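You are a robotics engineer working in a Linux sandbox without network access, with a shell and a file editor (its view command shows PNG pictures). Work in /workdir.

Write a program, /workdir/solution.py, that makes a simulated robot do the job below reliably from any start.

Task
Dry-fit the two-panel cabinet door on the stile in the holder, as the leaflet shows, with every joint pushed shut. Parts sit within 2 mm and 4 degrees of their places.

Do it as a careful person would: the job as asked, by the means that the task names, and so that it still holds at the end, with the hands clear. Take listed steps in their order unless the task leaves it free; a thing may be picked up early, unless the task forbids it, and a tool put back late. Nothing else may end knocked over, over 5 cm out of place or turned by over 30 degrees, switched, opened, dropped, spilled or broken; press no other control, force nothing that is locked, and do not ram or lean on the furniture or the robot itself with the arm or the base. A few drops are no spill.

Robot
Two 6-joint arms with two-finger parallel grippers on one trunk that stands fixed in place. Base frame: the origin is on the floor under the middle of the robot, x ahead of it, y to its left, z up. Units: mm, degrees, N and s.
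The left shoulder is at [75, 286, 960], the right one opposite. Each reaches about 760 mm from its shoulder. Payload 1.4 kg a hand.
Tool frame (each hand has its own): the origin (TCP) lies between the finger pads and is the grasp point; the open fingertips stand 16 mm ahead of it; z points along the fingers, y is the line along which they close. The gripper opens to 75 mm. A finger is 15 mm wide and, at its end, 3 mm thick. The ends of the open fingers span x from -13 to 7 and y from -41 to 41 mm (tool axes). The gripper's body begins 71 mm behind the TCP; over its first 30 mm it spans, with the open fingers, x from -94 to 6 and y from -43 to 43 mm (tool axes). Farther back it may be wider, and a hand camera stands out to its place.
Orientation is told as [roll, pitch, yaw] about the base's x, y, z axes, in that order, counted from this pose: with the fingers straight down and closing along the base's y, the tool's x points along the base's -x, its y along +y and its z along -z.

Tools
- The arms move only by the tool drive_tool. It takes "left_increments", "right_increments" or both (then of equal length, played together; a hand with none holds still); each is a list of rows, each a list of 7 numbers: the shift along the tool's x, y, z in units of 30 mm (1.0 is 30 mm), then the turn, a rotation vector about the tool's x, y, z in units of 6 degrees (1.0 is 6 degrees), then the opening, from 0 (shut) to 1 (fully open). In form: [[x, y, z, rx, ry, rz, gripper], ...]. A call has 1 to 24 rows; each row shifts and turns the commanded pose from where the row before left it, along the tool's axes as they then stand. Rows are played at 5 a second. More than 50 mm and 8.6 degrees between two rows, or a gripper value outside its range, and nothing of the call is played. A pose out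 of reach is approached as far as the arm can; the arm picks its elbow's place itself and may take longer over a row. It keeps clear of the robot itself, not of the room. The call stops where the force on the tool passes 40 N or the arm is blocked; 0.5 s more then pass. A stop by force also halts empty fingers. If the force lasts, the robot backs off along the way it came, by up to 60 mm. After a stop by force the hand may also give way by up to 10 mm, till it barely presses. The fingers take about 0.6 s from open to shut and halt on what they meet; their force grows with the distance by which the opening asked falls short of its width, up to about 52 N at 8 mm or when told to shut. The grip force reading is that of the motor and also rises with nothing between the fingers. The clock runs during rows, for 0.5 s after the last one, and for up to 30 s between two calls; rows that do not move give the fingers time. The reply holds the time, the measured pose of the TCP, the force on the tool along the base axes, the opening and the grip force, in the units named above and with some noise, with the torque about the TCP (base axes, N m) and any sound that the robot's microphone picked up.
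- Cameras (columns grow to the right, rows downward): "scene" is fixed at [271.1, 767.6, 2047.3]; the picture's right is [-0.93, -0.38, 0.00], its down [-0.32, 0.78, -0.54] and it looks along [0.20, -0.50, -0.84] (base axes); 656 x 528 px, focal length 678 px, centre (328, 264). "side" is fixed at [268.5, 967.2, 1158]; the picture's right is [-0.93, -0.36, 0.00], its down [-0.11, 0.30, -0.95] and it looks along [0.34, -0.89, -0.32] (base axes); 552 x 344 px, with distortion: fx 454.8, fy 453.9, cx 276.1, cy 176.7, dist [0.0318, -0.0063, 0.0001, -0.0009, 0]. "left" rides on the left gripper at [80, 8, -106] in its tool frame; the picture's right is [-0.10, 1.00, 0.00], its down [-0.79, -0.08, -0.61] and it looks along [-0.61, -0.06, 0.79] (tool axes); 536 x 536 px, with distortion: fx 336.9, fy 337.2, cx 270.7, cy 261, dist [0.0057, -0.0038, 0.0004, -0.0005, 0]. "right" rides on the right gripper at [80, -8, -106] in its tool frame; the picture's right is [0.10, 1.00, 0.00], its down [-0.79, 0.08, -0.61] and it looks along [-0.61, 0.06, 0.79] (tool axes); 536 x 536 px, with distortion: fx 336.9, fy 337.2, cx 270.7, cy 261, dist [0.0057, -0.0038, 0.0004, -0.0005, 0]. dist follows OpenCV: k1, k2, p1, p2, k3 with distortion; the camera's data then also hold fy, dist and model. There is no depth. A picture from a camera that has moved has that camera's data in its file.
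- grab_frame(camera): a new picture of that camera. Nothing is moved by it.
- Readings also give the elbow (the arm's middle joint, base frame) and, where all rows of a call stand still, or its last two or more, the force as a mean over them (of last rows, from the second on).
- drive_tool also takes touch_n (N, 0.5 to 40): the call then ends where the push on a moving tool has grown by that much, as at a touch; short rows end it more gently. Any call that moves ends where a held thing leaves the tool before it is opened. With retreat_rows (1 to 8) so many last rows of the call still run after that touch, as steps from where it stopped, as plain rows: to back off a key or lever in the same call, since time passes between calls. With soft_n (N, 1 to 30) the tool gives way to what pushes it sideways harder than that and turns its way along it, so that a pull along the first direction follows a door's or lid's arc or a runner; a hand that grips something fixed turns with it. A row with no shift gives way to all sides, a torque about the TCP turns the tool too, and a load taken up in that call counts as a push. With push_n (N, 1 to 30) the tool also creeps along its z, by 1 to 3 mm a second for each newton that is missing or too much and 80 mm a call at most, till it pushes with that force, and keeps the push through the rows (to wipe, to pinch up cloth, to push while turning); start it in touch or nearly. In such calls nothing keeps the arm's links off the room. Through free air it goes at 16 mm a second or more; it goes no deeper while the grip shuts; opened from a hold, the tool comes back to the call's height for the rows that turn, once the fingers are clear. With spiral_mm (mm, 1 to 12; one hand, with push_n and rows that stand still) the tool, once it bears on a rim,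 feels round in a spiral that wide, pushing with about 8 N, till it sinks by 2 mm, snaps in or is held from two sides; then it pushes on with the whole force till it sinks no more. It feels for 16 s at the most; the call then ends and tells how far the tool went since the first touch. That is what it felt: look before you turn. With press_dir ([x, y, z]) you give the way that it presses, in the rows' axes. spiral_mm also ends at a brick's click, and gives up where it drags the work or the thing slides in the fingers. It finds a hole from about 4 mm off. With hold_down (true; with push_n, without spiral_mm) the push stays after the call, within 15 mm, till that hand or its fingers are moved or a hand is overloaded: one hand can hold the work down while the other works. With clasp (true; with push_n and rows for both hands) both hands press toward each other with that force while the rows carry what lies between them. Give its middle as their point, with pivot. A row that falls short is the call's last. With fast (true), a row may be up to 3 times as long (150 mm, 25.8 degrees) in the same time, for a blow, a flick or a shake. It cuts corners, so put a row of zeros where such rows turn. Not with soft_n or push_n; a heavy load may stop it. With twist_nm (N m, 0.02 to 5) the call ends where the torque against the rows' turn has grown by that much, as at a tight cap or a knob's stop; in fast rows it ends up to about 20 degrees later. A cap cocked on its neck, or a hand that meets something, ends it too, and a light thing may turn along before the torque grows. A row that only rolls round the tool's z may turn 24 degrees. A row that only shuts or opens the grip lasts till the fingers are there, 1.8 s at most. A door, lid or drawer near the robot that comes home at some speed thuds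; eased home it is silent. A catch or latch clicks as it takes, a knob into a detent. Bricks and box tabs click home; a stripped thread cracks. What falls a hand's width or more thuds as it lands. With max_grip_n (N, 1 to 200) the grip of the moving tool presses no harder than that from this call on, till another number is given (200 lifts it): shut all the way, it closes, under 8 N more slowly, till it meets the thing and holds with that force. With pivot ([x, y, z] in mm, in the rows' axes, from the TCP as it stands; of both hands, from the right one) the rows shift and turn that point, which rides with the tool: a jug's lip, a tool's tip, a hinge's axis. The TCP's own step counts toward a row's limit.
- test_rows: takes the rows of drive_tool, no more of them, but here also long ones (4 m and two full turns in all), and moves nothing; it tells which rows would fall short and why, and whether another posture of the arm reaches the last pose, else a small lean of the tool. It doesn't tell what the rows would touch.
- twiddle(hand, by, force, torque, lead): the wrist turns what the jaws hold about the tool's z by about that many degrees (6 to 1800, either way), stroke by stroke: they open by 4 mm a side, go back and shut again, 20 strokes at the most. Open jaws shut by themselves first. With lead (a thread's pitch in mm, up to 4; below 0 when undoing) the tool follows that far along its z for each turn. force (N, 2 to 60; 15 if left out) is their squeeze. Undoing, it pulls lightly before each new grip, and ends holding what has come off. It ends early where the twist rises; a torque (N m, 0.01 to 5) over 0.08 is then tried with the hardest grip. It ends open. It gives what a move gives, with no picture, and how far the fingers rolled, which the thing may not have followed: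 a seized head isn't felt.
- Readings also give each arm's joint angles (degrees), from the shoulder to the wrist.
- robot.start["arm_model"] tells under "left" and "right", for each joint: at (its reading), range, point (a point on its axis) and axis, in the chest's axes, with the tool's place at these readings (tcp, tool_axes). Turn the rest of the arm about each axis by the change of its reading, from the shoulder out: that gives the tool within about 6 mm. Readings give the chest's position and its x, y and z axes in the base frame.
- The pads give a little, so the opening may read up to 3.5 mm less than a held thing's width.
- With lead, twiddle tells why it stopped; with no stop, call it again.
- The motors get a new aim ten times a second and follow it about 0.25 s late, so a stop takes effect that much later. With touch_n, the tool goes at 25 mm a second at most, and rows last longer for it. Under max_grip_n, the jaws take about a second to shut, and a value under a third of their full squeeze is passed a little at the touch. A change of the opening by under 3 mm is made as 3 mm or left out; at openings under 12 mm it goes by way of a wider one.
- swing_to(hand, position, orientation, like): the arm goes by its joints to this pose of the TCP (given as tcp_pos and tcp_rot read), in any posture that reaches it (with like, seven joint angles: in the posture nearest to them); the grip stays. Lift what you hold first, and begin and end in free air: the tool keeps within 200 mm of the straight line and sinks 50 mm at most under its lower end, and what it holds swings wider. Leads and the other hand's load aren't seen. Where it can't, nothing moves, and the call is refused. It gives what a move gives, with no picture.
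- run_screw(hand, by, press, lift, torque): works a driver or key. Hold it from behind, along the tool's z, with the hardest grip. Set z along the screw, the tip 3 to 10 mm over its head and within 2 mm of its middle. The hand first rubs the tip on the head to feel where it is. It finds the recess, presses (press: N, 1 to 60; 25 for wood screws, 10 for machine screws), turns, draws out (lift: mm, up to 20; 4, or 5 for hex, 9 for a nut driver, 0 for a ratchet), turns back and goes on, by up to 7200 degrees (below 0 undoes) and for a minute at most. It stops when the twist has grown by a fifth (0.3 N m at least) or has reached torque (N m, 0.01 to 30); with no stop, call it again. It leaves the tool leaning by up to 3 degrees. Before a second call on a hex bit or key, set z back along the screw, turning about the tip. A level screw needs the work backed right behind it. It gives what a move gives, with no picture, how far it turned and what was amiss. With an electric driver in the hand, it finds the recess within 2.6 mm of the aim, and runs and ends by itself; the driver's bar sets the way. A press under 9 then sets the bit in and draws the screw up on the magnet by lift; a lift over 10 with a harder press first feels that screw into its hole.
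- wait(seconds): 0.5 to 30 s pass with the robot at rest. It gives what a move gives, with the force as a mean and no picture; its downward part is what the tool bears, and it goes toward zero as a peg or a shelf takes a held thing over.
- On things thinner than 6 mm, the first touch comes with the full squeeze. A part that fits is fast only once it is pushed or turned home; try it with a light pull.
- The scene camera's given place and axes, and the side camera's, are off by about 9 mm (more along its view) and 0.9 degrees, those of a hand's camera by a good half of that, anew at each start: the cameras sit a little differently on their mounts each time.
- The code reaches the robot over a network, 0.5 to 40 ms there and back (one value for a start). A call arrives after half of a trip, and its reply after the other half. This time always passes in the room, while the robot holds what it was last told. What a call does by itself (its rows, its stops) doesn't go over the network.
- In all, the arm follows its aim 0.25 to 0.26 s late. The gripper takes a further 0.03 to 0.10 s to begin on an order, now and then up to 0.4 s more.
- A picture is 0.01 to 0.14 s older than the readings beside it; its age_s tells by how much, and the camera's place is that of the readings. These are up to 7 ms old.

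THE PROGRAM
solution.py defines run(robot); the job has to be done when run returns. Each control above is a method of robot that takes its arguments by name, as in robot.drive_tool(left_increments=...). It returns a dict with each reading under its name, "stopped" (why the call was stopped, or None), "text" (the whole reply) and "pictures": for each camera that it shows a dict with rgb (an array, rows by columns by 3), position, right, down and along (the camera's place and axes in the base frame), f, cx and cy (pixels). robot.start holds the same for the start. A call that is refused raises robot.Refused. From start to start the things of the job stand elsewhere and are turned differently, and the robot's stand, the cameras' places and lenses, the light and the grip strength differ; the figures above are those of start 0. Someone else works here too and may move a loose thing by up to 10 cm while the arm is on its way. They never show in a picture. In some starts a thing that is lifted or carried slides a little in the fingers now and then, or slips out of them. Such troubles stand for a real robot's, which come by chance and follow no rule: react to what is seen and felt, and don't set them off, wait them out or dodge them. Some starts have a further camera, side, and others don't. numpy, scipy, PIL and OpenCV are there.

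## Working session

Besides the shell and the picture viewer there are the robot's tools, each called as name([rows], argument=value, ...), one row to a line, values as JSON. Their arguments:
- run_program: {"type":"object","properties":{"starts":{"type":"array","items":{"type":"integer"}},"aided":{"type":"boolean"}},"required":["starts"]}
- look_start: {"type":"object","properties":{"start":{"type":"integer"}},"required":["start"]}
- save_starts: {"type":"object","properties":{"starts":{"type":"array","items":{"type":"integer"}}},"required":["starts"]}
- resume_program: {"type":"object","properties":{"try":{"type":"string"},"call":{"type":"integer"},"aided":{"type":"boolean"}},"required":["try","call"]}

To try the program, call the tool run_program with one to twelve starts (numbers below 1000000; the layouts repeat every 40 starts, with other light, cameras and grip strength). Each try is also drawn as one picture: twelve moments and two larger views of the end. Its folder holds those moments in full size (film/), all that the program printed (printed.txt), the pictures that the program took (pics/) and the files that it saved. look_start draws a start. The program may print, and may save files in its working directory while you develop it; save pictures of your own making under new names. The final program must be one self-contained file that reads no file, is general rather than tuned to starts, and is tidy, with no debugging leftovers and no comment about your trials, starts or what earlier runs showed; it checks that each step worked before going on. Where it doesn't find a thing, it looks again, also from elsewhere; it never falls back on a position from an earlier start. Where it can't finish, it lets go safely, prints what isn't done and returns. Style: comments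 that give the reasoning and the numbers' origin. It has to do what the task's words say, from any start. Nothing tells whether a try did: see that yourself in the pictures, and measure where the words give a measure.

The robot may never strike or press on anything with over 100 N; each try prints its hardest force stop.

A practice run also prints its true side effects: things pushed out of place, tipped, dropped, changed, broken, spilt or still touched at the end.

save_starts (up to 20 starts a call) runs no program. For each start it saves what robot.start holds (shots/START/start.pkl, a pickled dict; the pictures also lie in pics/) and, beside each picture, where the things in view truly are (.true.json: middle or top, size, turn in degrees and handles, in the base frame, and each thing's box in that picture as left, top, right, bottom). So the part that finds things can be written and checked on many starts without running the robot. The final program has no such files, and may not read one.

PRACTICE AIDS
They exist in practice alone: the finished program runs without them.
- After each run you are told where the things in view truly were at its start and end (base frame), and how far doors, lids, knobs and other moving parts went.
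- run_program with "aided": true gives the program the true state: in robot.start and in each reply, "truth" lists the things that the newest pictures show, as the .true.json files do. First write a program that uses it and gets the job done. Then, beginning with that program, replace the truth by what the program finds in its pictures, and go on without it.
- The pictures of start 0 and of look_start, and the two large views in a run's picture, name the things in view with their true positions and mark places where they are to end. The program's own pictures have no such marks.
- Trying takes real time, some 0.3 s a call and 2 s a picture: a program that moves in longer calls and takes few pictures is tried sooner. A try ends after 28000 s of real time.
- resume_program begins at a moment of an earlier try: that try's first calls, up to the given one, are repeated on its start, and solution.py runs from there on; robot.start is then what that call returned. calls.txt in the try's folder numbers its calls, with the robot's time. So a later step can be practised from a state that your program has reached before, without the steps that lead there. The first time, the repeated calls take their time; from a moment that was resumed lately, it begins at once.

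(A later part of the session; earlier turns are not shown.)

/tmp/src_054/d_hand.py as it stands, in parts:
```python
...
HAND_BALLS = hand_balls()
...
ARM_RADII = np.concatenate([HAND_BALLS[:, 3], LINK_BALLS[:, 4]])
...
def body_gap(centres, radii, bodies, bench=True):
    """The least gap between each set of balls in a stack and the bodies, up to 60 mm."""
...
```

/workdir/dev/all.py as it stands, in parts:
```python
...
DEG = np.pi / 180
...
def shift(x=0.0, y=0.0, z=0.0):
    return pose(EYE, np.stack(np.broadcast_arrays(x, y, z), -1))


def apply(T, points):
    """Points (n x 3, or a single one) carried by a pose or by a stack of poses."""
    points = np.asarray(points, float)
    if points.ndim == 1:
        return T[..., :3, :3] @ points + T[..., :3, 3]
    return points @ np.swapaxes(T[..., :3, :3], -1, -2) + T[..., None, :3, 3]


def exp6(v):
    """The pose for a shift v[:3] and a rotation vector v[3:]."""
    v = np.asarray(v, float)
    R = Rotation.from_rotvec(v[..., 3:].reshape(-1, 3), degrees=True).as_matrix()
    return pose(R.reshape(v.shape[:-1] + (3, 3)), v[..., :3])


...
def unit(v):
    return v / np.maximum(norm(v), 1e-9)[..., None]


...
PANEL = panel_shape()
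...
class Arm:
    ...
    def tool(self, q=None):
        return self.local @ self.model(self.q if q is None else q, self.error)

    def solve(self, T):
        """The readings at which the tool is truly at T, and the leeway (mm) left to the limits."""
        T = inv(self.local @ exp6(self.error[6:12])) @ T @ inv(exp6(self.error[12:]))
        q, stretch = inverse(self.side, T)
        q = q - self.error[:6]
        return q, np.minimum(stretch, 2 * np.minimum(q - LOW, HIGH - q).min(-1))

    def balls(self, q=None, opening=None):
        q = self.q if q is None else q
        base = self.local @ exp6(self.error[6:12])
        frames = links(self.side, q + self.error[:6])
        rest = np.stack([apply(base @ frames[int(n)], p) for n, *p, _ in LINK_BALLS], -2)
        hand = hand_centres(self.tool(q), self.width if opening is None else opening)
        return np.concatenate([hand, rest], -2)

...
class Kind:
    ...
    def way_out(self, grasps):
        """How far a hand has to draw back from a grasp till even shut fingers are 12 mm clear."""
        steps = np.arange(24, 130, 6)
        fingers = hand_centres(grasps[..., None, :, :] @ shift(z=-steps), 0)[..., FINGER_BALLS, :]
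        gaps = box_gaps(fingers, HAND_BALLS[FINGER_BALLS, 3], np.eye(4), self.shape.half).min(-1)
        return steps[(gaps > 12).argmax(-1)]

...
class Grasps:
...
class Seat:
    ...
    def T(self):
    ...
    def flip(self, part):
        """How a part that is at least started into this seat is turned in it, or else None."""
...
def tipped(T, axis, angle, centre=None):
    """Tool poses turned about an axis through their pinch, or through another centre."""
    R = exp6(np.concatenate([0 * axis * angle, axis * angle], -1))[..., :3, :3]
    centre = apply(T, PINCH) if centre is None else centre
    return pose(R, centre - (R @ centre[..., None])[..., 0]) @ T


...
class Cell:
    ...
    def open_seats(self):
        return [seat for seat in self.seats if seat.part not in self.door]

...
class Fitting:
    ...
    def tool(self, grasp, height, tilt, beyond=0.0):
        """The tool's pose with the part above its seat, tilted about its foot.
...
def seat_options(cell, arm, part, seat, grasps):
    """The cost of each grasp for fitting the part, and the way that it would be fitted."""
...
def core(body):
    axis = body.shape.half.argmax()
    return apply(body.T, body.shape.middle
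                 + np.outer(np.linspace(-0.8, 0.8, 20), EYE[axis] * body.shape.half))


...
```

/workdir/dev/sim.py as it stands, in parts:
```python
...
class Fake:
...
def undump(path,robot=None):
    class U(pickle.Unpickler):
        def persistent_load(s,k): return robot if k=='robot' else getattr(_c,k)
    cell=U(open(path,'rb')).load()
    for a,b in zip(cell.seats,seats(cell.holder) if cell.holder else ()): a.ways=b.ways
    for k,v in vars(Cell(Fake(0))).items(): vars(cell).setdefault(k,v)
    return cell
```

```bash
cd /workdir; cat src/h_plan.py; sed -n 1,70p src/d_hand.py
```

```text
# ---------------------------------------------------------------------------
# Planning: which hand grips a part how, and whether it has to change hands on its way
# ---------------------------------------------------------------------------

HANDOVER = 1.0                          # costs are counted in hand-overs


def cramp(gap, leeway, fine=False):
    """What it costs to work close to things, or close to the arm's limits."""
    return np.where((gap > 0.5) & (leeway > 1), 0.7 * np.clip(1 - gap / 8, 0, 1)
                    + (1.8 if fine else 0.6) * np.clip(1 - leeway / 35, 0, 1) ** 2, np.inf)


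def strain(arm, poses, opening, things):
    """What it costs the arm to take up each of a few poses in turn, for a stack of such choices."""
    q, leeway = arm.solve(poses)
    leeway, gap = leeway.min(0), np.zeros(leeway.shape[1:])
    gap[leeway > 1] = body_gap(arm.balls(q[:, leeway > 1], opening), ARM_RADII, things).min(0)
    return cramp(gap, leeway)


class Approach:
    """How a hand comes to a part, with the jaws `spare` mm wider than that.

    Where it does not reach otherwise it leans toward the robot, or is turned about the vertical
    by a `slant`; the part is then brought into line by being gripped and lifted.
    """

    def __init__(self, lean=0, slant=0, spare=20):
        self.lean, self.slant, self.spare = lean, slant, spare
        self.cost = (lean / 25) ** 2 + abs(slant) / 8 + (slant / 20) ** 2 + max(20 - spare, 0) / 10

    def opening(self, width):
        return np.minimum(width + self.spare, OPEN)

    def pose(self, arm, place, grasp):
        """Where the jaws shut on a part at a place; a tip that would dig into the bench is raised."""
        T = place @ grasp.T
        across = unit(T[..., :3, 1] * (1, 1, 0))
        outward = np.sign((across * (T[..., :3, 3] - (60, 300 * arm.side, 0))).sum(-1, keepdims=True))
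        T = tipped(tipped(T, np.cross(across * outward, Z), self.lean), Z, self.slant)
        lowest = tip_height(T) - np.abs(T[..., 2, 1]) * (self.opening(grasp.width) / 2 + 3.2)
        return shift(z=np.maximum(TABLE + 1.5 - lowest, 0) * bool(self.lean)) @ T


def tip_height(T):
    """Of the lower corner of a fingertip, midway between the jaws."""
    return apply(T, np.array([(-6, 0, 16), (5, 0, 16)]))[..., 2].min(-1)


IN_LINE = [Approach()]
LEANING = [Approach(lean, 0, 20 + lean / 2) for lean in (10, 20, 30, 40, 47)]
SKEWED = [Approach(lean, slant, spare + abs(slant) / 2) for lean, spare in ((7, 10), (13, 11), (13, 16), (30, 35))
          for slant in (0, -8, 8, -16, 16, -25, 25)]


def pick_options(cell, arm, part, lift=None, grasps=None):
    """The cost of each grasp for taking the part from where it rests, and the approach it needs."""
    grasps, top = grasps or part.kind.grasps, apply(part.T, part.shape.vertices)[:, 2].max()
    best, approaches = np.full(len(grasps.T), np.inf), np.full(len(grasps.T), None)
    others = LEANING if part.jammed or part in cell.door else (LEANING + SKEWED) * (part.kind is STILE_KIND)
    lift = lift or max(part.kind.lift, part.jammed)
    binding = bool(part.jammed) * np.abs(apply(grasps.T, PINCH)[:, 0]) / 40     # if drawn out by a corner
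    for approach in IN_LINE + others:
        if approach.cost > best.min() + 2:
            continue
        T = approach.pose(arm, part.T, grasps)
        q, leeway = arm.solve(np.array([T, T @ shift(z=-grasps.approach / 2),
                                        T @ shift(z=-grasps.approach), shift(z=lift) @ T]))
        leeway, cost = leeway.min(0), grasps.cost + approach.cost + binding
        overlap = top - tip_height(T) - np.abs(T[:, 2, 1]) * grasps.width / 2       # of the upper pad
        i = np.flatnonzero((leeway > 1) & (cost < best) & (overlap > 4))
        balls = arm.balls(q[:3, i], approach.opening(grasps.width[i]))
        cost = cost[i] + cramp(body_gap(balls, ARM_RADII, cell.obstacles()).min(0), leeway[i])
        approaches[i[cost < best[i]]] = approach
        best[i] = np.minimum(best[i], cost)
    return best, approaches


def pick_cost(cell, part):
    return min(pick_options(cell, arm, part)[0].min() for arm in cell.arms)


class Fitting:
    """One way to put a part into its seat: turned by a flip, and leaning to the robot or from it."""

    def __init__(self, seat, flip, lean, hold):
        self.seat, self.flip, self.lean, self.hold = seat, flip, abs(lean), hold
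        self.toward = X if lean < 0 else -X     # where it leans
        self.tilt = max(self.lean, seat.wedge)  # as it arrives

    def tool(self, grasp, height, tilt, beyond=0.0):
        """The tool's pose with the part above its seat, tilted about its foot.

        The foot is the edge that is then lowest; it is `beyond` mm off its side of the seat.
        """
        seat, half = self.seat, self.seat.kind.shape.half
        # Deep in its seat, the part takes the rails along.
        T = seat.upright if seat.rails and height < seat.entry - 8 else seat.T
        axis, up = T[:3, 0] * np.sign(T[1, 0]) * self.toward[0], upward(T)[:3, 2]
        away = np.cross(up, axis)
        T = pose(EYE, up * height + away * beyond) @ T
        return tipped(T @ self.flip @ grasp, axis, tilt, T[:3, 3] - up * half[2] - away * half[1])


def seat_options(cell, arm, part, seat, grasps):
    """The cost of each grasp for fitting the part, and the way that it would be fitted."""
    best, ways = np.full(len(grasps.T), np.inf), np.full(len(grasps.T), None)
    things = cell.obstacles(part)
    # Let go with a finger under its middle, a stile on its tenons tips, and one end jumps off.
    seesaw = (len(seat.joints) > 1) * (grasps.width > 30) * ramp(np.abs(apply(grasps.T, PINCH)[:, 0]), 58, 40)
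    # Held by the very fingertips, it twists in the jaws as soon as it touches its seat.
    bite = apply(grasps.T, 16 * Z)[:, 1] * np.sign(grasps.T[:, 1, 2])
    shallow = (part.shape is STILE) * (grasps.width > 30) * 1.5 * ramp(bite, 0, -4)
    for (lean, hold, extra), flip in itertools.product(seat.ways, part.kind.flips):
        way = Fitting(seat, flip, lean, hold)
        cost = grasps.cost + extra + seesaw + shallow
        i = np.flatnonzero(cost < best)
        G = grasps.T[i]
        last = way.tool(G, hold, way.lean)
        back = grasps.back[i] * (part.shape is not PANEL)       # a panel drops out of the way
        q, leeway = arm.solve(np.array([last, last @ shift(z=-back), way.tool(G, seat.entry - 2, way.lean),
                                        way.tool(G, seat.entry + 10, way.tilt)]))
        leeway = leeway.min(0) - 3
        i, q, leeway = i[leeway > 1], q[:, leeway > 1], leeway[leeway > 1]
        gap = body_gap(arm.balls(q, grasps.width[i] + 6), ARM_RADII, things).min(0)
        cost = cost[i] + cramp(gap, leeway, True) + bool(seat.joints) * arm.give(q[0]) / 25
        ways[i[cost < best[i]]] = way
        best[i] = np.minimum(best[i], cost)
    return best, ways


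class Meetings:
    """Random poses of a part in the air over the bench, where both hands may reach it."""

    def __init__(self, cell, part):
        self.cell, self.part, count = cell, part, 700
        x = max(cell.holder.T[0, 3] - 150, 390)
        self.T = pose(Rotation.random(count, random_state=cell.rng).as_matrix(),
                      cell.rng.uniform((x - 30, -70, 860), (x + 40, 70, 1080), (count, 3)))

    def reached(self, arm, grasps):
        return arm.solve(self.T @ grasps.T[:, None])[1] > 20

    def costs(self, giver, given, taken):
        """For every pair of a grasp of the giver and one of the other hand."""
        chances = self.reached(giver, given) @ self.reached(giver.other, taken).T.astype(float)
        cost = np.full(chances.shape, np.inf)
        holding = hand_centres(given.T, given.width + 6)
        taking = hand_centres(taken.T, taken.width + 14)
        for i, row in enumerate(chances):
            j = np.flatnonzero(row > 1)
            gap = ball_gap(holding[i], HAND_BALLS[:, 3], taking[j], HAND_BALLS[:, 3])
            cost[i, j] = np.where(gap > 4, HANDOVER + 1 / row[j] + np.clip(1 - gap / 16, 0, 1),
                                  np.inf)
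        return cost

    def best(self, giver, given, taken):
        """The part's pose at which one pair of grasps has the most room, or None."""
        taker, kind, things = giver.other, self.part.kind, self.cell.obstacles(self.part)
        (a, a_leeway), (b, b_leeway) = (
            arm.solve(self.T @ G.T @ shift(z=np.linspace(0, -G.approach, 3))[:, None])
            for arm, G in ((giver, given), (taker, taken)))
        leeway = np.minimum(a_leeway, b_leeway).min(0)
        i = np.flatnonzero(leeway > 8)
        a, b = giver.balls(a[:, i], given.width + 8), taker.balls(b[:, i], taken.width + 14)
        part, arms = apply(self.T[i], kind.balls), slice(len(HAND_BALLS), None)
        room = np.minimum.reduce([
            body_gap(a, ARM_RADII, things).min(0), body_gap(b, ARM_RADII, things).min(0),
            body_gap(part, kind.radii, things),
            *(ball_gap(p[0][:, arms], ARM_RADII[arms], q[0], ARM_RADII) for p, q in ((a, b), (b, a))),
            *(ball_gap(p[0][:, arms], ARM_RADII[arms], part, kind.radii) for p in (a, b))])
        hands = np.minimum(ball_gap(a[0], ARM_RADII, b, ARM_RADII),
                           ball_gap(a, ARM_RADII, b[0], ARM_RADII)).min(0)
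        cost = self.T[i, 2, 3] / 200 - np.minimum(room, 45) / 30 - np.minimum(leeway[i], 50) / 50
        cost[(room < 18) | (hands < 2)] = np.inf
        return self.T[i[cost.argmin()]] if np.isfinite(cost).any() else None


def cheapest(cost, count):
    index = np.argsort(cost)[:count]
    return index[np.isfinite(cost[index])]


class Plan:
    """The cheapest chain of grasps from where a part is into its seat; only its start is kept.

    `arm` has the part by `grasp`, or takes it so after an `approach`. It then fits it in the `way`
    given, or else passes it on at the pose `meeting` to the other hand's grasp `taken`.
    """

    def __init__(self, cell, part, seat):
        self.part, grasps, self.cost = part, part.kind.grasps[:], np.inf
        # What has failed is not just repeated: each setback makes the choice more random.
        grasps.cost = grasps.cost + cell.rng.uniform(0, 0.2 * min(cell.setbacks, 6), len(grasps.cost))
        self.way = self.meeting = None
        ends = {arm: seat_options(cell, arm, part, seat, grasps) for arm in cell.arms}
        holder = cell.hand_with(part)
        if holder:
            held = Grasps(holder.grasp[None], np.array([holder.width]),
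                          np.array([0.5 * max(holder.failures - 1, 0)]), part.kind.way_out(holder.grasp[None]))
            starts = {holder: (held, np.zeros(1), [None])}
        else:
            starts = {arm: (grasps, *pick_options(cell, arm, part)) for arm in cell.arms}
        for arm, (first, cost, approaches) in starts.items():
            end, ways = seat_options(cell, arm, part, seat, first) if holder else ends[arm]
            i = np.argmin(cost + end)
            if cost[i] + end[i] < self.cost:
                self.cost, self.way = cost[i] + end[i], ways[i]
                self.arm, self.grasp, self.approach = arm, first[i], approaches[i]
        meetings = Meetings(cell, part)
        for twice, (arm, (first, cost, approaches)) in itertools.product((0, 1), starts.items()):
            end = ends[arm if twice else arm.other][0]
            if cost.min() + end.min() + (1 + twice) * HANDOVER >= self.cost:
                continue
            i, k = cheapest(cost, 12 if twice else 36), cheapest(end, 16 if twice else 48)
            if twice:
                j = np.arange(len(grasps.T))
                back = meetings.costs(arm, grasps[k], grasps).T + end[k]
            else:
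                j, back = k, end[k, None]
            there = cost[i, None] + meetings.costs(arm, first[i], grasps[j]) + grasps.cost[j]
            for _ in range(25):
                total = there + back.min(1)
                a, b = np.unravel_index(total.argmin(), total.shape)
                c = back[b].argmin()
                if total[a, b] >= self.cost:
                    break
                if twice and meetings.best(arm.other, grasps[j[b]], grasps[k[c]]) is None:
                    back[b, c] = np.inf
                elif (meeting := meetings.best(arm, first[i[a]], grasps[j[b]])) is None:
                    there[a, b] = np.inf
                else:
                    self.cost, self.way, self.meeting = total[a, b], None, meeting
                    self.arm, self.grasp, self.approach = arm, first[i[a]], approaches[i[a]]
                    self.taken = grasps[j[b]]


# ---------------------------------------------------------------------------
# The robot's own shape and kinematics; side is +1 for the left arm, -1 for the right
# ---------------------------------------------------------------------------

# Joint ranges and link lengths are those of robot.start["arm_model"], without its idle joint;
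# the elbow is not taken past straight, nor the wrist to where its axes line up.
LOW = np.array([-148, -88, 16, -88, 10, -118.0])
HIGH = np.array([173, 118, 175, 88, 170, 118.0])
LOWEST, HIGHEST = LOW - (0, 0, 0, 0, 7, 0), HIGH + (0, 0, 0, 0, 7, 0)        # for their aims
UPPER_ARM, FOREARM, ELBOW_CRANK, WRIST = 264.0, 245.0, 60.0, 74.2
TOOL = np.array([44.0, 0, 166])         # from where the last two axes cross to the TCP
OPEN = 75.0
PINCH = np.array([0, 0, 9.0])           # middle of the fingertips' bearing, in the tool's frame
FINGERTIP = np.array([5.0, 1.63, 16])   # the tip's corner nearest the camera, off the pad's face


def links(side, q):
    """The frames after each joint, and lastly the tool's, for angles q (... x 6)."""
    q = np.moveaxis(np.asarray(q, float), -1, 0)
    frames = [pose(rz(-side * q[0]), (60, 300 * side, 960))]
    for R, step in ((ry(q[1]), (20, 0, 0)), (ry(q[2]), (0, 0, UPPER_ARM)),
                    (ry(q[3]), (-ELBOW_CRANK, 0, FOREARM)),
                    (rx(side * (90 - q[4])), (0, 0, WRIST)),
                    (rz(-side * q[5]), (0, 0, 0)), (EYE, TOOL)):
        frames.append(frames[-1] @ pose(R, step))
    return frames


def forward(side, q):
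    return links(side, q)[-1]


def inverse(side, T):
    """The one set of angles for each pose, and how many mm the arm could stretch farther."""
    R = T[..., :3, :3]
    w = T[..., :3, 3] - R @ TOOL - (60, 300 * side, 960)
    heading = np.arctan2(w[..., 1], w[..., 0])
    M = rz(-heading / DEG) @ R
    pitch = (np.arctan2(M[..., 0, 2], M[..., 2, 2]) + 1) % (2 * np.pi) - 1
    out = norm(w[..., :2]) - 20 - WRIST * np.sin(pitch)
    up = w[..., 2] - WRIST * np.cos(pitch)
    fore, span = np.hypot(FOREARM, ELBOW_CRANK), np.hypot(out, up)
    # The elbow keeps a bend of 9 degrees: a straight arm can no longer be steered along itself.
    bend = np.arccos(np.clip((span ** 2 - UPPER_ARM ** 2 - fore ** 2) / (2 * UPPER_ARM * fore),
                             -1, np.cos(9 * DEG)))
    q2 = np.arctan2(out, up) - np.arctan2(fore * np.sin(bend), UPPER_ARM + fore * np.cos(bend))
    q3 = bend + np.arctan2(ELBOW_CRANK, FOREARM)
    q5 = np.pi / 2 + side * np.arcsin(np.clip(M[..., 1, 2], -1, 1))
    q6 = -side * np.arctan2(M[..., 1, 0], M[..., 1, 1])
    q = np.stack([-side * heading, q2, q3, pitch - q2 - q3, q5, q6], -1)
    return q / DEG, UPPER_ARM + fore - 2 - span


def torques(side, q, points, force):
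    """What each joint bears (N m) when the arm exerts a force at a point, or at each of several."""
    frames = links(side, q)
    ways = (-side * Z, Y, Y, Y, -side * X, -side * Z)
    axes = np.array([f[:3, :3] @ way for f, way in zip(frames, ways)])
    levers = points[..., None, :] - np.array([f[:3, 3] for f in frames[:6]])
    return (np.cross(axes, levers) * force[..., None, :]).sum(-1) / 1000


def camera_mount(side):
    """The hand camera's nominal pose in the tool's frame."""
    u, _, v = np.linalg.svd([[-0.10 * side, -0.79, -0.61], [1, -0.08 * side, -0.06 * side],
                             [0, -0.61, 0.79]])
    return pose(u @ v, (80, 8 * side, -106))
```

```bash
cd /workdir; grep -ih "thud\|sound" runs/054_*/trace.txt | cut -c1-140 | head -20; cat > dev/t63.py <<'E'
from sim import *
import core,glob,json
core.say=lambda *a: None
run='/workdir/runs/054_start1017'
cell=undump(run+'/state0672.pkl',Fake(0))
seat=cell.open_seats()[0]; arm=cell.right; part=[b for b in cell.bodies if b.shape is PANEL and b.carrier][0]
G=exp6(np.array([37.8,-0.2,26.7,135.3,-0.5,-118.6]))
print('grasp',G.round(2))
arm.local=np.eye(4)
class P: pass
c,ways=seat_options(cell,arm,part,seat,Grasps(G[None],np.array([5.]),np.zeros(1),part.kind.way_out(G[None])))
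way=ways[0]; print(c,way.lean,way.hold,way.flip.round())
arm.grasp=G; arm.gripped=5; way.hold=133.4
rail=seat.rails[1].part; print(rail.T[:3,3])
def gap(T,op):
    q,l=arm.solve(T); b=arm.balls(q,op); g=[body_gap(b[i:i+1],ARM_RADII[i:i+1],[rail],bench=False) for i in range(len(b))]; i=int(np.argmin(g)); return round(float(g[i]),1),i,b[i].round(),ARM_RADII[i],round(float(l)),q.round()
print('lean',gap(way.tool(G,133,14),5))
upright = shift(z=way.hold) @ way.tool(arm.grasp, 0, -1)
angles, near_tip = np.arange(0, 41, 5), apply(upright, 16 * Z) - X * arm.gripped / 2
forks = 5 + arm.gripped * np.cos(angles * DEG) + (part.kind.way_out(arm.grasp) - 10) * np.sin(angles * DEG)
goals = (tipped(upright, unit(np.cross(upright[:3, 2], X)), angles[:, None], near_tip) @ shift(y=(forks - arm.gripped) / 2 * np.sign(upright[0, 1])))
for a,g,f in list(zip(angles,goals,forks))[:4]: print(a,g[:3,3].round(),gap(g,f),gap(g,50)[0], apply(g@arm.mount,0*Z).round())
print(HAND_BALLS.round())
E
cd dev; python3 t63.py; sed -n 70,159p ../src/d_hand.py
```

```text
[576] drive_tool ['heard: thud']
[830] drive_tool ['heard: thud']
[651] drive_tool ['heard: thud']
[758] drive_tool ['heard: thud']
[581] drive_tool ['heard: thud']
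[502] drive_tool ['heard: thud']
[536] drive_tool ['heard: thud']
grasp [[ 0.1 -0.  -1.  37.8]
 [-0.  -1.   0.  -0.2]
 [-1.   0.  -0.1 26.7]
 [ 0.   0.   0.   1. ]]
[3.2] 14 133 [[1. 0. 0. 0.]
 [0. 1. 0. 0.]
 [0. 0. 1. 0.]
 [0. 0. 0. 1.]]
[649.3 -48.8 863. ]
lean (43.4, 127, array([ 644., -135.,  950.]), np.float64(24.0), 7, array([ 11.,  58.,  42.,  18.,  14., -41.]))
0 [ 653.  -11. 1021.] (47.9, 127, array([ 624., -140.,  942.]), np.float64(24.0), -28, array([ 11.,  68.,  22.,  32.,  12., -32.])) 47.9 [ 658. -126.  960.]
5 [ 653.  -11. 1021.] (44.1, 127, array([ 635., -136.,  949.]), np.float64(24.0), -6, array([ 11.,  69.,  22.,  22.,  17., -22.])) 44.1 [ 649. -127.  960.]
10 [ 654.  -12. 1021.] (43.3, 127, array([ 631., -134.,  950.]), np.float64(24.0), 12, array([ 11.,  60.,  40.,   7.,  22., -17.])) 43.3 [ 640. -127.  960.]
15 [ 654.  -13. 1021.] (43.8, 127, array([ 621., -132.,  950.]), np.float64(24.0), 27, array([ 12.,  54.,  52.,  -3.,  27., -14.])) 43.8 [ 631. -126.  960.]
[[  -5.   -2.   14.    2.   -1.]
 [  -5.    2.   14.    2.    1.]
 [  -2.   -2.   14.    2.   -1.]
 [  -2.    2.   14.    2.    1.]
 [   1.   -2.   14.    2.   -1.]
 [   1.    2.   14.    2.    1.]
 [   3.   -2.   14.    2.   -1.]
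 [   3.    2.   14.    2.    1.]
 [  -6.   -2.   11.    2.   -1.]
 [  -6.    2.   11.    2.    1.]
 [  -3.   -2.   11.    2.   -1.]
 [  -3.    2.   11.    2.    1.]
 [   0.   -2.   11.    2.   -1.]
 [   0.    2.   11.    2.    1.]
 [   3.   -2.   11.    2.   -1.]
 [   3.    2.   11.    2.    1.]
 [  -7.   -2.    7.    2.   -1.]
 [  -7.    2.    7.    2.    1.]
 [  -4.   -2.    7.    2.   -1.]
 [  -4.    2.    7.    2.    1.]
 [  -0.   -2.    7.    2.   -1.]
 [  -0.    2.    7.    2.    1.]
 [   3.   -2.    7.    2.   -1.]
 [   3.    2.    7.    2.    1.]
 [  -8.   -3.    3.    3.   -1.]
 [  -8.    3.    3.    3.    1.]
 [  -5.   -3.    3.    3.   -1.]
 [  -5.    3.    3.    3.    1.]
 [  -1.   -3.    3.    3.   -1.]
 [  -1.    3.    3.    3.    1.]
 [   3.   -3.    3.    3.   -1.]
 [   3.    3.    3.    3.    1.]
 [ -11.   -3.   -2.    3.   -1.]
 [ -11.    3.   -2.    3.    1.]
 [  -6.   -3.   -2.    3.   -1.]
 [  -6.    3.   -2.    3.    1.]
 [  -2.   -3.   -2.    3.   -1.]
 [  -2.    3.   -2.    3.    1.]
 [   2.   -3.   -2.    3.   -1.]
 [   2.    3.   -2.    3.    1.]
 [ -15.   -4.   -8.    4.   -1.]
 [ -15.    4.   -8.    4.    1.]
 [  -9.   -4.   -8.    4.   -1.]
 [  -9.    4.   -8.    4.    1.]
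 [  -4.   -4.   -8.    4.   -1.]
 [  -4.    4.   -8.    4.    1.]
 [   2.   -4.   -8.    4.   -1.]
 [   2.    4.   -8.    4.    1.]
 [ -19.   -5.  -15.    5.   -1.]
 [ -19.    5.  -15.    5.    1.]
 [ -13.   -5.  -15.    5.   -1.]
 [ -13.    5.  -15.    5.    1.]
 [  -6.   -5.  -15.    5.   -1.]
 [  -6.    5.  -15.    5.    1.]
 [   1.   -5.  -15.    5.   -1.]
 [   1.    5.  -15.    5.    1.]
 [ -25.   -7.  -23.    6.   -1.]
 [ -25.    7.  -23.    6.    1.]
 [ -17.   -7.  -23.    6.   -1.]
 [ -17.    7.  -23.    6.    1.]
 [  -9.   -7.  -23.    6.   -1.]
 [  -9.    7.  -23.    6.    1.]
 [  -0.   -7.  -23.    6.   -1.]
 [  -0.    7.  -23.    6.    1.]
 [ -35.   -9.  -32.    8.   -1.]
 [ -35.    9.  -32.    8.    1.]
 [ -24.   -9.  -32.    8.   -1.]
 [ -24.    9.  -32.    8.    1.]
 [ -13.   -9.  -32.    8.   -1.]
 [ -13.    9.  -32.    8.    1.]
 [  -2.   -9.  -32.    8.   -1.]
 [  -2.    9.  -32.    8.    1.]
 [ -46.  -12.  -42.   10.   -1.]
 [ -46.   12.  -42.   10.    1.]
 [ -38.  -12.  -42.   10.   -1.]
 [ -38.   12.  -42.   10.    1.]
 [ -29.  -12.  -42.   10.   -1.]
 [ -29.   12.  -42.   10.    1.]
 [ -21.  -12.  -42.   10.   -1.]
 [ -21.   12.  -42.   10.    1.]
 [ -12.  -12.  -42.   10.   -1.]
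 [ -12.   12.  -42.   10.    1.]
 [  -4.  -12.  -42.   10.   -1.]
 [  -4.   12.  -42.   10.    1.]
 [ -65.  -12.  -52.   10.   -1.]
 [ -65.   12.  -52.   10.    1.]
 [ -53.  -12.  -52.   10.   -1.]
 [ -53.   12.  -52.   10.    1.]
 [ -41.  -12.  -52.   10.   -1.]
 [ -41.   12.  -52.   10.    1.]
 [ -28.  -12.  -52.   10.   -1.]
 [ -28.   12.  -52.   10.    1.]
 [ -16.  -12.  -52.   10.   -1.]
 [ -16.   12.  -52.   10.    1.]
 [  -4.  -12.  -52.   10.   -1.]
 [  -4.   12.  -52.   10.    1.]
 [ -80.  -32.  -75.   17.    0.]
 [ -80.  -11.  -75.   17.    0.]
 [ -80.   11.  -75.   17.    0.]
 [ -80.   32.  -75.   17.    0.]
 [ -62.  -32.  -75.   17.    0.]
 [ -62.  -11.  -75.   17.    0.]
 [ -62.   11.  -75.   17.    0.]
 [ -62.   32.  -75.   17.    0.]
 [ -44.  -32.  -75.   17.    0.]
 [ -44.  -11.  -75.   17.    0.]
 [ -44.   11.  -75.   17.    0.]
 [ -44.   32.  -75.   17.    0.]
 [ -26.  -32.  -75.   17.    0.]
 [ -26.  -11.  -75.   17.    0.]
 [ -26.   11.  -75.   17.    0.]
 [ -26.   32.  -75.   17.    0.]
 [  -8.  -32.  -75.   17.    0.]
 [  -8.  -11.  -75.   17.    0.]
 [  -8.   11.  -75.   17.    0.]
 [  -8.   32.  -75.   17.    0.]
 [ -44.    0. -105.   36.    0.]
 [ -44.    0. -135.   36.    0.]
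 [ -44.    0. -166.   36.    0.]
 [ -82.    0.  -95.   20.    0.]
 [   0.    0. -125.    9.    0.]
 [  12.    0. -124.    9.    0.]
 [  24.    0. -123.    9.    0.]
 [  36.    0. -121.    9.    0.]
 [  48.    0. -120.    9.    0.]
 [  60.    0. -119.    9.    0.]
 [  72.    0. -118.    9.    0.]
 [  86.    0. -114.   24.    0.]]


# A finger in slices: z, then from and to along x, then its two faces off the pad's plane.
FINGER = np.array([[16, -6, 5, 0, 3.2], [0, -12, 5.5, 0, 5.5], [-22, -30, 6, 0.5, 13],
                   [-42, -56, 6, 2, 21], [-60, -90, 6, 3, 23]])


@functools.lru_cache(maxsize=None)
def hand_shape(opening):
    """The gripper as it hides things from a camera: two fingers, their rack and the motors."""
    shape = Shape()
    for sign in (-1, 1):
        slices = [corners((x0, sign * (opening / 2 + y0), z), (x1, sign * (opening / 2 + y1), z))
                  for z, x0, x1, y0, y1 in FINGER]
        for a, b in zip(slices, slices[1:]):
            shape.solid(np.vstack([a, b]))
    shape.solid(corners((-92, -44, -86), (5, 44, -62)))
    return shape.solid(corners((-78, -34, -270), (-10, 34, -86))).done()


# What else of the robot may hide the bench: the links, each with its number, and the fixed parts.
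LINK_SCREENS = [(1, Shape().solid(corners((-34, -42, 0), (34, 42, 290))).done()),
                (2, Shape().solid(corners((-92, -38, -10), (-22, 38, 280))).done())]
TRUNK = [Body("trunk", Shape().solid(corners(lo, hi)).done(), np.eye(4)) for lo, hi in (
    ((-135, -450, 800), (140, 450, 860)), ((-95, -40, 860), (-10, 40, 1600)),
    ((25, 265, 860), (95, 335, 960)), ((25, -335, 860), (95, -265, 960)))]


def hand_balls():
    """The gripper as it collides: rows of x, y, z, radius and the way it moves as the jaws open.

    All but the fingers are a few mm too big, as they need more leeway than the fingertips.
    """
    balls = []
    for z in (14.4, 11, 7, 3, -2, -8, -15, -23, -32, -42, -52):
        x0, x1, y0, y1 = (np.interp(-z, -FINGER[:, 0], column) for column in FINGER.T[1:])
        r = (y1 - y0) / 2
        for x in np.linspace(x0 + r, x1 - r, 4 if z > -40 else 6):
            balls += [(x, sign * (y0 + r), z, r, sign) for sign in (-1, 1)]
    balls += [(x, y, -75, 17, 0) for x, y in zip(*grid(np.linspace(-80, -8, 5), (-32, -11, 11, 32)))]
    balls += [(-44, 0, z, 36, 0) for z in (-105, -135, -166)] + [(-82, 0, -95, 20, 0)]
    balls += [(x, 0, -125 + x / 10, 9, 0) for x in range(0, 80, 12)]        # the camera's rod
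    return np.array(balls + [(86, 0, -114, 24, 0)])                          # the camera


HAND_BALLS = hand_balls()
FINGER_BALLS = HAND_BALLS[:, 4] != 0
# The rest of the arm: the number of the link, then x, y, z and radius in its frame.
LINK_BALLS = np.array([(1, 0, 0, z, 48) for z in (90, 150, 210, 264)]
                      + [(2, -60, 0, z, 46) for z in (30, 85, 140, 195, 245)]
                      + [(3, -25, 0, 35, 45), (3, -62, 0, 74, 38)])
ARM_RADII = np.concatenate([HAND_BALLS[:, 3], LINK_BALLS[:, 4]])


def hand_centres(T, opening):
    spread = np.asarray(opening)[..., None, None] / 2 * np.outer(HAND_BALLS[:, 4], Y)
    return apply(T, HAND_BALLS[:, :3] + spread)


def box_gaps(centres, radii, T, half):
    """How far balls stay off a box."""
    over = np.abs((centres - T[:3, 3]) @ T[:3, :3]) - half
    return norm(np.maximum(over, 0)) + np.minimum(over.max(-1), 0) - radii


def ball_gap(a, a_radii, b, b_radii):
    """The least gap between two sets of balls, or between stacks of such sets."""
    squares = ((a * a).sum(-1)[..., :, None] + (b * b).sum(-1)[..., None, :]
               - 2 * a @ np.swapaxes(b, -1, -2))
    return (np.sqrt(np.maximum(squares, 0)) - a_radii[:, None] - b_radii).min((-1, -2))


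def body_gap(centres, radii, bodies, bench=True):
    """The least gap between each set of balls in a stack and the bodies, up to 60 mm."""
    gap = np.minimum((centres[..., 2] - TABLE - radii).min(-1) if bench else 60, 60)
    gap = gap + np.zeros(centres.shape[:-2])
    flat, radii = centres.reshape(-1, *centres.shape[-2:]), np.asarray(radii, float)
    for body in bodies if len(flat) else ():
        near = box_gaps(flat, radii, body.T @ shift(*body.shape.middle), body.shape.half)
        sets, balls = np.nonzero(near < gap.reshape(-1, 1))
        for middle, half in body.shape.boxes:
            found = box_gaps(flat[sets, balls], radii[balls], body.T @ shift(*middle), half)
            least = gap.flatten()
            np.minimum.at(least, sets, found)
            gap = least.reshape(gap.shape)
    return gap


def overlaps(points, bodies):
    return body_gap(points, np.zeros(len(points)), bodies, bench=False) < 0
```

```bash
cd /workdir; for s in 1000 1025 1034 1035 1038; do n=$(./trc $s | grep "went round 0$" | tail -1 | sed 's/\[\([0-9]*\)\].*/\1/'); ./trc $s | awk -F'[][]' -v n=$n '$2>=n-8 && $2<=n' | cut -c1-150; echo; done; for s in 1000 1001 1006 1014 1017 1025 1034 1035 1037 1038 1016 1023; do ./trc $s | grep -c "other side"; done | tr '\n' ' '
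```

```text
[895] look L203 ['left', 'right'] True sup 0.75/795 | stile 0.88/131 [-0.8 0.3 1.4 -0.3 0.1 -0.1] | stile 0.69/528 [-0.5 0. 0.1 -0.1 0. -0.] | rail 0.
[898] look L204 ['left', 'right'] True sup 0.76/874 | stile 0.88/176 [-1.3 0.2 0.4 -0.4 -0.1 -0.] | stile 0.71/562 [-0.5 0. 0. -0.2 -0. -0.] | rail 0.
[898] went round 0

[959] look L220 ['left', 'right'] True sup 0.78/853 | stile 0.95/148 [0.5 0.2 0.8 -0.1 0. 0.2] | stile 0.72/587 [0. -0. 0. -0. 0.1 -0.] | rail 0.82/85
[962] look L221 ['left', 'right'] True sup 0.79/620 | stile 0.77/236 [-0.4 0.2 -0. 0.5 -0. 0.2] | stile 0.80/337 [-0.1 0. 0.1 -0. -0. -0.] | rail 0.82
[962] went round 0

[797] look L181 ['left', 'right'] True sup 0.78/844 | stile 0.86/199 [1.1 0.1 1.4 -0. 0.1 0.2] | stile 0.73/542 [-0.1 -0.1 -0. 0.1 -0.1 -0.] | rail 0.
[800] look L182 ['left', 'right'] True sup 0.75/669 | stile 0.73/252 [-0.5 0.1 -0.2 -0.2 -0.4 0.2] | stile 0.77/359 [-0.1 -0.1 0. 0.1 -0. -0.] | rail 
[800] went round 0

[904] look L210 ['left', 'right'] True sup 0.75/738 | stile 0.82/174 [0.3 0.4 1.1 0.2 4. 0.] | stile 0.71/485 [-0.3 0.1 0.1 -0.2 -0. -0.1] | rail 0.77
[907] look L211 ['left', 'right'] True sup 0.76/846 | stile 0.88/203 [-0.9 0.4 0.3 0.6 0.1 -0.1] | stile 0.69/533 [-0.5 0.2 -0.1 -0.4 -0.1 -0.] | rail
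[907] went round 0

[945] look L218 ['left', 'right'] True sup 0.72/751 | stile 0.88/146 [0.9 -0.2 1.3 0. -0.1 -0.1] | stile 0.65/486 [0. 0.2 -0. -0.2 -0. 0.] | rail 0.66
[948] look L219 ['left', 'right'] True sup 0.75/568 | stile 0.74/239 [-0.7 -0.2 -0.3 -0.4 -0.2 -0.1] | stile 0.77/300 [-0.2 0.1 0. -0. -0. 0.] | rail 
[948] went round 0

0 0 0 0 0 0 0 0 0 0 0 0 
```

```bash
cd /workdir; ./trc 1035 | awk -F'[][]' '$2>=879 && $2<=1092' | grep -v "look\|line" | cut -c1-150; ./trc 1006 | awk -F'[][]' '$2>=859 && $2<=1070' | grep -v "look\|line" | cut -c1-150
```

```text
[879] seated upper right tenon [-0. -0.1 -0.3 -0. 0.1 -0.5] [-0.4] []
[879] true -0.40274309288263765 []
[879] ===== upper stile
[885] show L206
[885] plan 2.6 right [62.8 10.6 -0. 89.4 -11.8 -11.8] {'lean': 0, 'slant': 0, 'spare': 20, 'cost': 0.0} (np.float64(-0.0), 17)
[895] clamped 44.6 [-0.4 0. 0.1 0. -0.2 0.]
[897] lifted True [476.7 -11.1 798.2] [-0.3 -1. 0.] [-1. 0.3 0.] []
[897] plan 1.8 right [62.4 10.7 -0.2 89.4 -11.9 -12.] None (np.float64(-0.0), 17)
[907] went round 0
[929] down [0.2 1. 18.6 0.2 0.3 19.3] [-0.1 0.9 -3.]
[931] rubbed [-0.8 -1.3 12.8 -0.9 -0. 18.4] [-2.6 -0.9 1.1]
[933] entered [-0.2 -0.1 13.2 -0.2 1.4 19.2] [-2.6 -0.9 1.1] [-0.5 -0.6 -0.8]
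[948] down [-0.3 0.8 20. -0.3 0.1 19.1] [-1.4 -1. -0.5]
[950] rubbed [-1.1 -0.7 18.7 -1.2 0. 12.7] [0.1 -0.3 1.2]
[952] entered [1.2 1.1 20.1 1.1 0. 12.6] [0.1 -0.3 1.2] [-0.7 -1. -0.8]
[953] new view
[986] down [-0.3 0.2 17.7 -0.3 0.2 18.7] [0.1 -0.7 -1.3]
[988] rubbed [-0.5 -0.7 11.8 -0.6 0.4 18.] [-1.4 -0.9 1.9]
[990] entered [0.4 -0.3 12.6 0.4 0.5 19.2] [-1.4 -0.9 1.9] [-0.2 -0.8 -0.9]
[1003] down [-0.4 2.3 20.1 -0.4 2.5 19.2] [-1.2 -0.8 -0.4]
[1005] rubbed [-0.9 0.9 17.8 -0.9 2.4 18.5] [-1.9 -0.9 1.9]
[1007] entered [-0.6 1.9 19.4 -0.6 2.9 19.3] [-1.9 -0.9 1.9] [-0.1 -0.6 -0.7]
[1032] down [-0.4 -1.2 20.6 -0.4 -1. 19.2] [-1.2 -0.3 0.2]
[1034] rubbed [-0.5 -1.8 13.4 -0.6 -0.4 18.4] [-1.3 -0.4 0.8]
[1036] entered [0.6 -0.5 14.4 0.6 -0.1 19.3] [-1.3 -0.4 0.8] [-0.2 -0.6 -0.8]
[1037] new view
[1063] down [1.6 0.3 17.6 1.6 0.6 17.3] [-1.3 -1.1 -1.]
[1065] rubbed [1.3 -1.9 8.3 1.3 0.4 10.8] [-1.9 -0.3 1.3]
[1067] entered [-0. 0.1 8.5 -0. 0.5 11.6] [-1.9 -0.3 1.3] [0.5 -0.3 -0.7]
[1072] seated upper stile [0.1 -0.4 -0.3 0.1 -1.1 0.3] [-1. -0.8 -1.3] []
[1084] righted 1.755475637957602
[1088] press right 0 1 give 9.9 pitch 90 sunk 0.0 [0. -0. 0. -0. -0. 0.] [0.4 0.6 0.1] [-0.5 -0.6 -0.6]
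[1089] righted 1.8079543558111482
[1092] seated upper stile [-0.1 -0.7 0.6 -0.1 -0.1 0.4] [-0.5 -0.5 -0.5] []
[1092] true 0.5557018704652299 []
[1092] ===== upper stile
[859] seated upper right tenon [0.1 -0. -0.3 0.1 0. -0.5] [-0.4] []
[859] true -0.38267497973833287 []
[859] ===== upper stile
[865] show L198
[865] plan 2.8 left [60. 11. -0. -0. 127.3 -127.3] {'lean': 0, 'slant': 0, 'spare': 20, 'cost': 0.0} (np.float64(-0.0), 17)
[873] clamped 44.9 [-0.9 -0. 0.3 0. 0.1 0.]
[875] lifted True [410.2 56. 794.5] [-0.1 -1. -0.] [-1. 0.1 0.] []
[875] plan 1.7 left [60.9 11.2 0.1 0.1 -127.3 127.3] None (np.float64(-0.0), 17)
[883] groove stile -1 35 [209.6 219.2 216. 217.4 211.6] 0.99
[883] went round 0.13683045
[904] down [0.6 -1.1 18.8 0.6 -0.2 18.4] [-2.2 2.3 0.2]
[906] rubbed [0.1 -1. 19.1 0. 1.1 16.8] [2. -2.1 -0.4]
[908] entered [-0.7 -1.3 19.9 -0.7 1.3 17.8] [2. -2.1 -0.4] [-0.1 0.2 -0.3]
[930] down [0.9 -0.3 18.6 0.9 -0.5 19.2] [-1.7 1.8 -0.3]
[932] rubbed [0.6 -0.1 20.8 0.5 0.8 16.3] [1.3 -0.9 -1.6]
[934] entered [0.5 -0.3 21.1 0.4 0.6 16.7] [1.3 -0.9 -1.6] [-0. 0.1 -0.1]
[935] new view
[950] down [0.9 -0.2 18.7 0.9 -1. 18.] [-1.8 1.9 -1.4]
[952] rubbed [0.2 -0.8 19. 0.2 -0.4 16.4] [2.9 -1.8 -1.]
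[954] entered [-0.8 -1. 19.9 -0.9 0.4 17.6] [2.9 -1.8 -1.] [-0.1 0.3 -0.1]
[972] down [1. 1.4 18.2 1. 1.2 18.7] [-0.9 0.5 -0.5]
[974] rubbed [-0.1 0.4 20.2 -0.2 1.1 15.1] [-2. 1.5 0.]
[976] entered [-0.6 0.6 21.1 -0.6 0.9 16.4] [-2. 1.5 0.] [-0.1 0.3 -0.4]
[994] down [0.6 -1.9 18.3 0.6 -2.9 18.8] [-0.9 0.4 -0.1]
[996] rubbed [-0.5 -1.6 17.8 -0.5 -0.7 18.2] [2. -2.6 0.2]
[998] entered [-0.8 -1.8 18.8 -0.8 -1.5 19.2] [2. -2.6 0.2] [-0. -0.1 -0.2]
[999] new view
[1012] down [2.1 0.8 19.2 2.1 -0.1 19.3] [0.1 -0.3 -0.6]
[1014] rubbed [1.7 -0.4 20.4 1.7 0.3 16.5] [2.4 -1.6 -0.9]
[1016] entered [1.8 -0.1 21. 1.8 0.7 16.8] [2.4 -1.6 -0.9] [0.1 0.3 0.2]
[1029] down [-1.1 0.1 18.5 -1.1 -0.1 19.] [-1.4 1.1 0.]
[1031] rubbed [-0.7 -0. 11.7 -0.7 1.3 19.1] [1.7 -0.9 -0.8]
[1033] entered [-2. 0.7 11.4 -2. 0.7 19.2] [1.7 -0.9 -0.8] [0. -0. -0.5]
[1034] PRINT setback: the stile does not go in
[1034] SETBACK the stile does not go in
[1040] ===== upper stile
[1045] check grip [61.] [-3.4 -0.1 -0.4 0. -0.4 -0.]
[1045] plan 1.5 left [66. 12.6 -0.1 -2.1 -126.5 126.] None (np.float64(-0.0), 14)
[1054] groove stile -1 38 [205.7 212.1 210.3 211.6 204.5] 0.98
[1054] went round 0.12913263
[1061] down [1.2 -0.3 18.3 1.2 -0.3 19.7] [-0.4 0.5 0.5]
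[1063] rubbed [-0.4 -0.8 13.2 -0.4 -0.4 9.6] [0.9 -0.7 -1.3]
[1065] entered [-1.2 0.5 13.3 -1.2 0.7 9.4] [0.9 -0.7 -1.3] [0.4 0.7 0.3]
[1070] seated upper stile [-0.2 0.4 0.3 -0.2 -0.2 -0.1] [0.2 0.3 0.3] []
[1070] true 0.2499598231211424 []
[1070] ===== upper stile
```

```bash
cd /workdir; python3 - <<'E'
import cv2,numpy as np
ims=[cv2.imread(f'runs/054_start{s}/L{n}.jpg')[:, :536] for s,n in ((1000,204),(1025,221),(1034,182),(1035,211),(1038,219))]
cv2.imwrite('dev/m.png',cv2.resize(np.hstack(ims),None,fx=.62,fy=.62,interpolation=cv2.INTER_AREA))
E
```

```text
(no output)
```

View /workdir/dev/m.png

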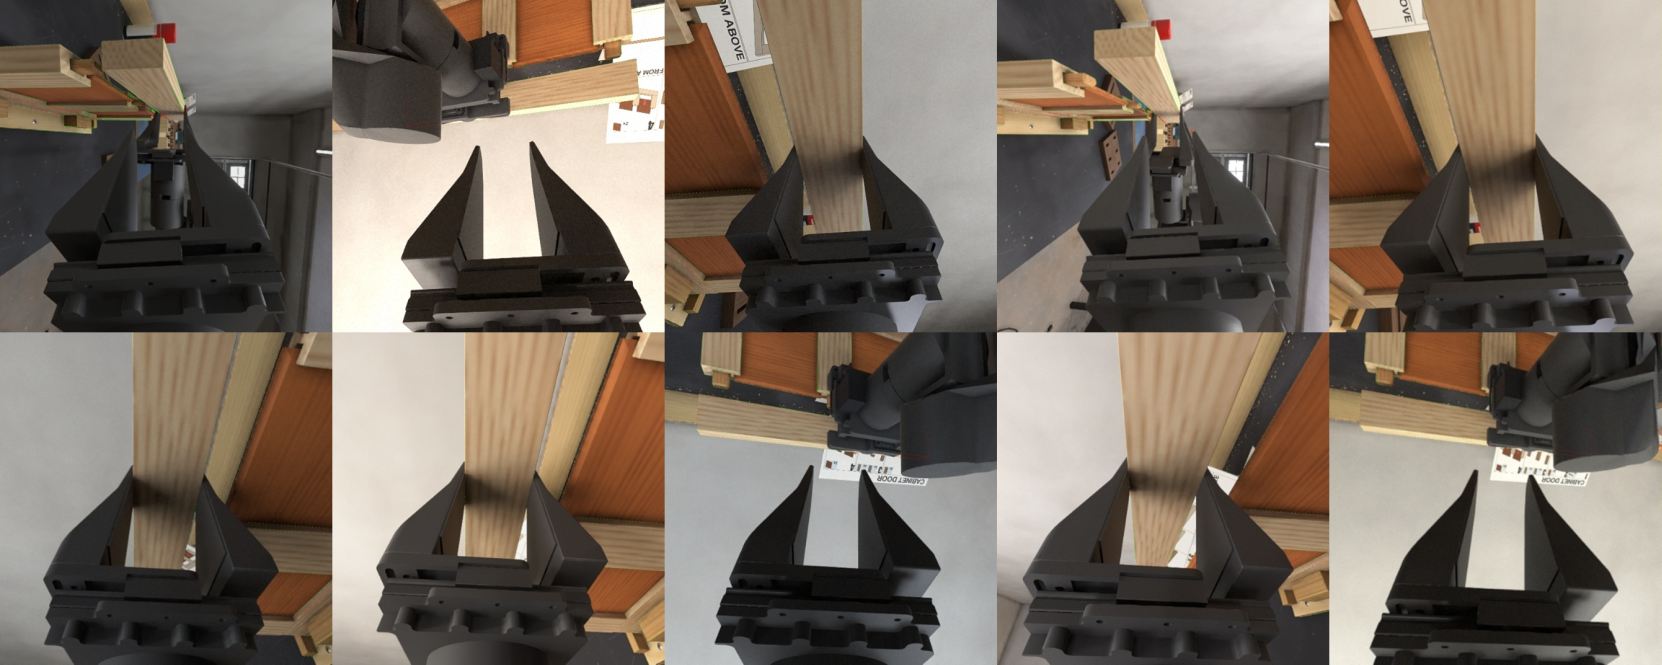

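```bash
cd /workdir; for s in 1000 1001 1006 1014 1017 1025 1034 1035 1037 1038 1016 1023; do echo "# $s"; ./trc $s | awk -F'[][]' '$2<=70' | grep "groove stile\|examine stile" | sed 's/\[ *[0-9.]* [0-9. ]*\] \([01]\)/\1/' | cut -c1-100; done
```

```text
# 1000
[47] examine stile right share 0.93/428 like 1.00 [423.6 -87.8 751. 67.4 -72.3 -72.2]
[47] groove stile 1 40 0.55
[49] examine stile right share 0.97/372 like 0.87 [652.9 -84. 774.9 0.1 0.1 -141.9]
[49] groove stile 1 28 0.34
# 1001
[45] examine stile right share 0.97/415 like 0.93 [682.7 -56.6 762.6 0.3 -0.3 -91.8]
[45] groove stile 1 40 0.43
[50] examine stile left share 0.94/425 like 0.63 [396.3 -20.3 750.7 72.6 -63.8 -63.8]
[50] groove stile 1 40 0.59
# 1006
[46] examine stile right share 0.91/428 like 0.95 [410.7 53.6 750.6 67.2 -73. -72.6]
[46] groove stile 1 40 0.59
[51] examine stile left share 0.98/351 like 0.87 [693.6 152. 763. 0. -0.3 -94.1]
[51] groove stile 1 22 0.42
# 1014
[47] examine stile right share 0.95/195 like 0.83 [799.8 -204.2 762.7 0.1 -0.2 -104.1]
[52] examine stile left share 0.98/256 like 0.65 [799.4 -204.5 762.8 0.4 -0.2 -104.5]
[52] groove stile 1 31 0.46
[57] examine stile right share 0.88/429 like 1.00 [530.5 64.3 750.8 70.4 -67.4 -67.3]
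[57] groove stile 1 40 0.54
# 1017
[44] examine stile right share 0.94/424 like 0.91 [499.3 102.7 752.8 64.3 -74.3 -75.8]
[44] groove stile 1 40 0.51
[49] examine stile left share 0.97/397 like 0.85 [649.1 108.5 774.6 -0.7 0.6 -90.7]
[49] groove stile 1 40 0.42
# 1025
[44] examine stile right share 0.91/428 like 0.90 [416.8 50. 750.6 69.8 -68.4 -68.4]
[44] groove stile 1 40 0.58
[49] examine stile left share 0.98/182 like 0.92 [673.5 192.6 750.8 -67.7 71. -71.7]
[49] groove stile -1 11 1.01
# 1034
[54] examine stile right share 0.95/155 like 0.64 [626.4 16.9 750.4 -66.6 73. -73.3]
[54] groove stile -1 18 0.94
[59] examine stile left share 0.91/429 like 1.00 [432.7 49.6 750.6 69.8 -68.1 -68.4]
[59] groove stile 1 40 0.54
# 1035
[46] examine stile right share 0.94/428 like 0.85 [478.6 -8.7 755.2 58.2 -80.6 -82.9]
[46] groove stile 1 40 0.55
[48] examine stile right share 0.96/394 like 0.87 [636.1 8.9 774.4 -0.8 0.9 -88.8]
[48] groove stile 1 37 0.46
# 1037
[46] examine stile right share 0.88/429 like 1.00 [462.6 50.5 752.7 68.7 -69.5 -69.8]
[46] groove stile 1 40 0.65
[48] examine stile right share 0.87/418 like 0.59 [560.4 84.7 763.5 0.3 -0.2 -95.2]
[53] examine stile left share 0.88/400 like 0.66 [559.7 86. 763.4 -0. -0.4 -95.9]
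[58] examine stile right share 0.96/385 like 0.76 [559.8 84.9 763.1 -0.1 0.3 -95.4]
[58] groove stile 1 35 0.39
# 1038
[48] examine stile left share 0.95/426 like 1.00 [455.5 47.3 751.2 72.2 -64.6 -64.5]
[48] groove stile 1 40 0.63
[50] examine stile left share 0.92/375 like 0.96 [706.1 245.5 762.9 0.4 -0.4 -61.]
[55] examine stile right share 0.91/328 like 1.00 [705.5 245.2 763.3 0.7 -0.6 -61.3]
[60] examine stile left share 0.98/333 like 0.98 [706.9 246.1 763. 0. 0.1 -60.9]
[60] groove stile 1 38 0.49
# 1016
[48] examine stile right share 0.56/424 like 0.99 [334.8 -55.9 750.4 72.7 -64. -63.6]
[53] examine stile left share 0.82/415 like 0.99 [334.4 -55.6 750.4 72.5 -63.9 -63.8]
[53] groove stile 1 40 0.41
[55] examine stile left share 0.95/341 like 0.98 [553.5 30.4 762.9 0.1 -0.2 -94.3]
[55] groove stile 1 21 0.42
# 1023
[45] examine stile right share 0.98/390 like 0.69 [635.6 -75.3 762.9 0.2 -0.4 -98.2]
[45] groove stile 1 22 0.42
[47] examine stile right share 0.93/422 like 1.00 [395.2 -47.5 750.8 63.8 -76.9 -77.]
[47] groove stile 1 40 0.58
```

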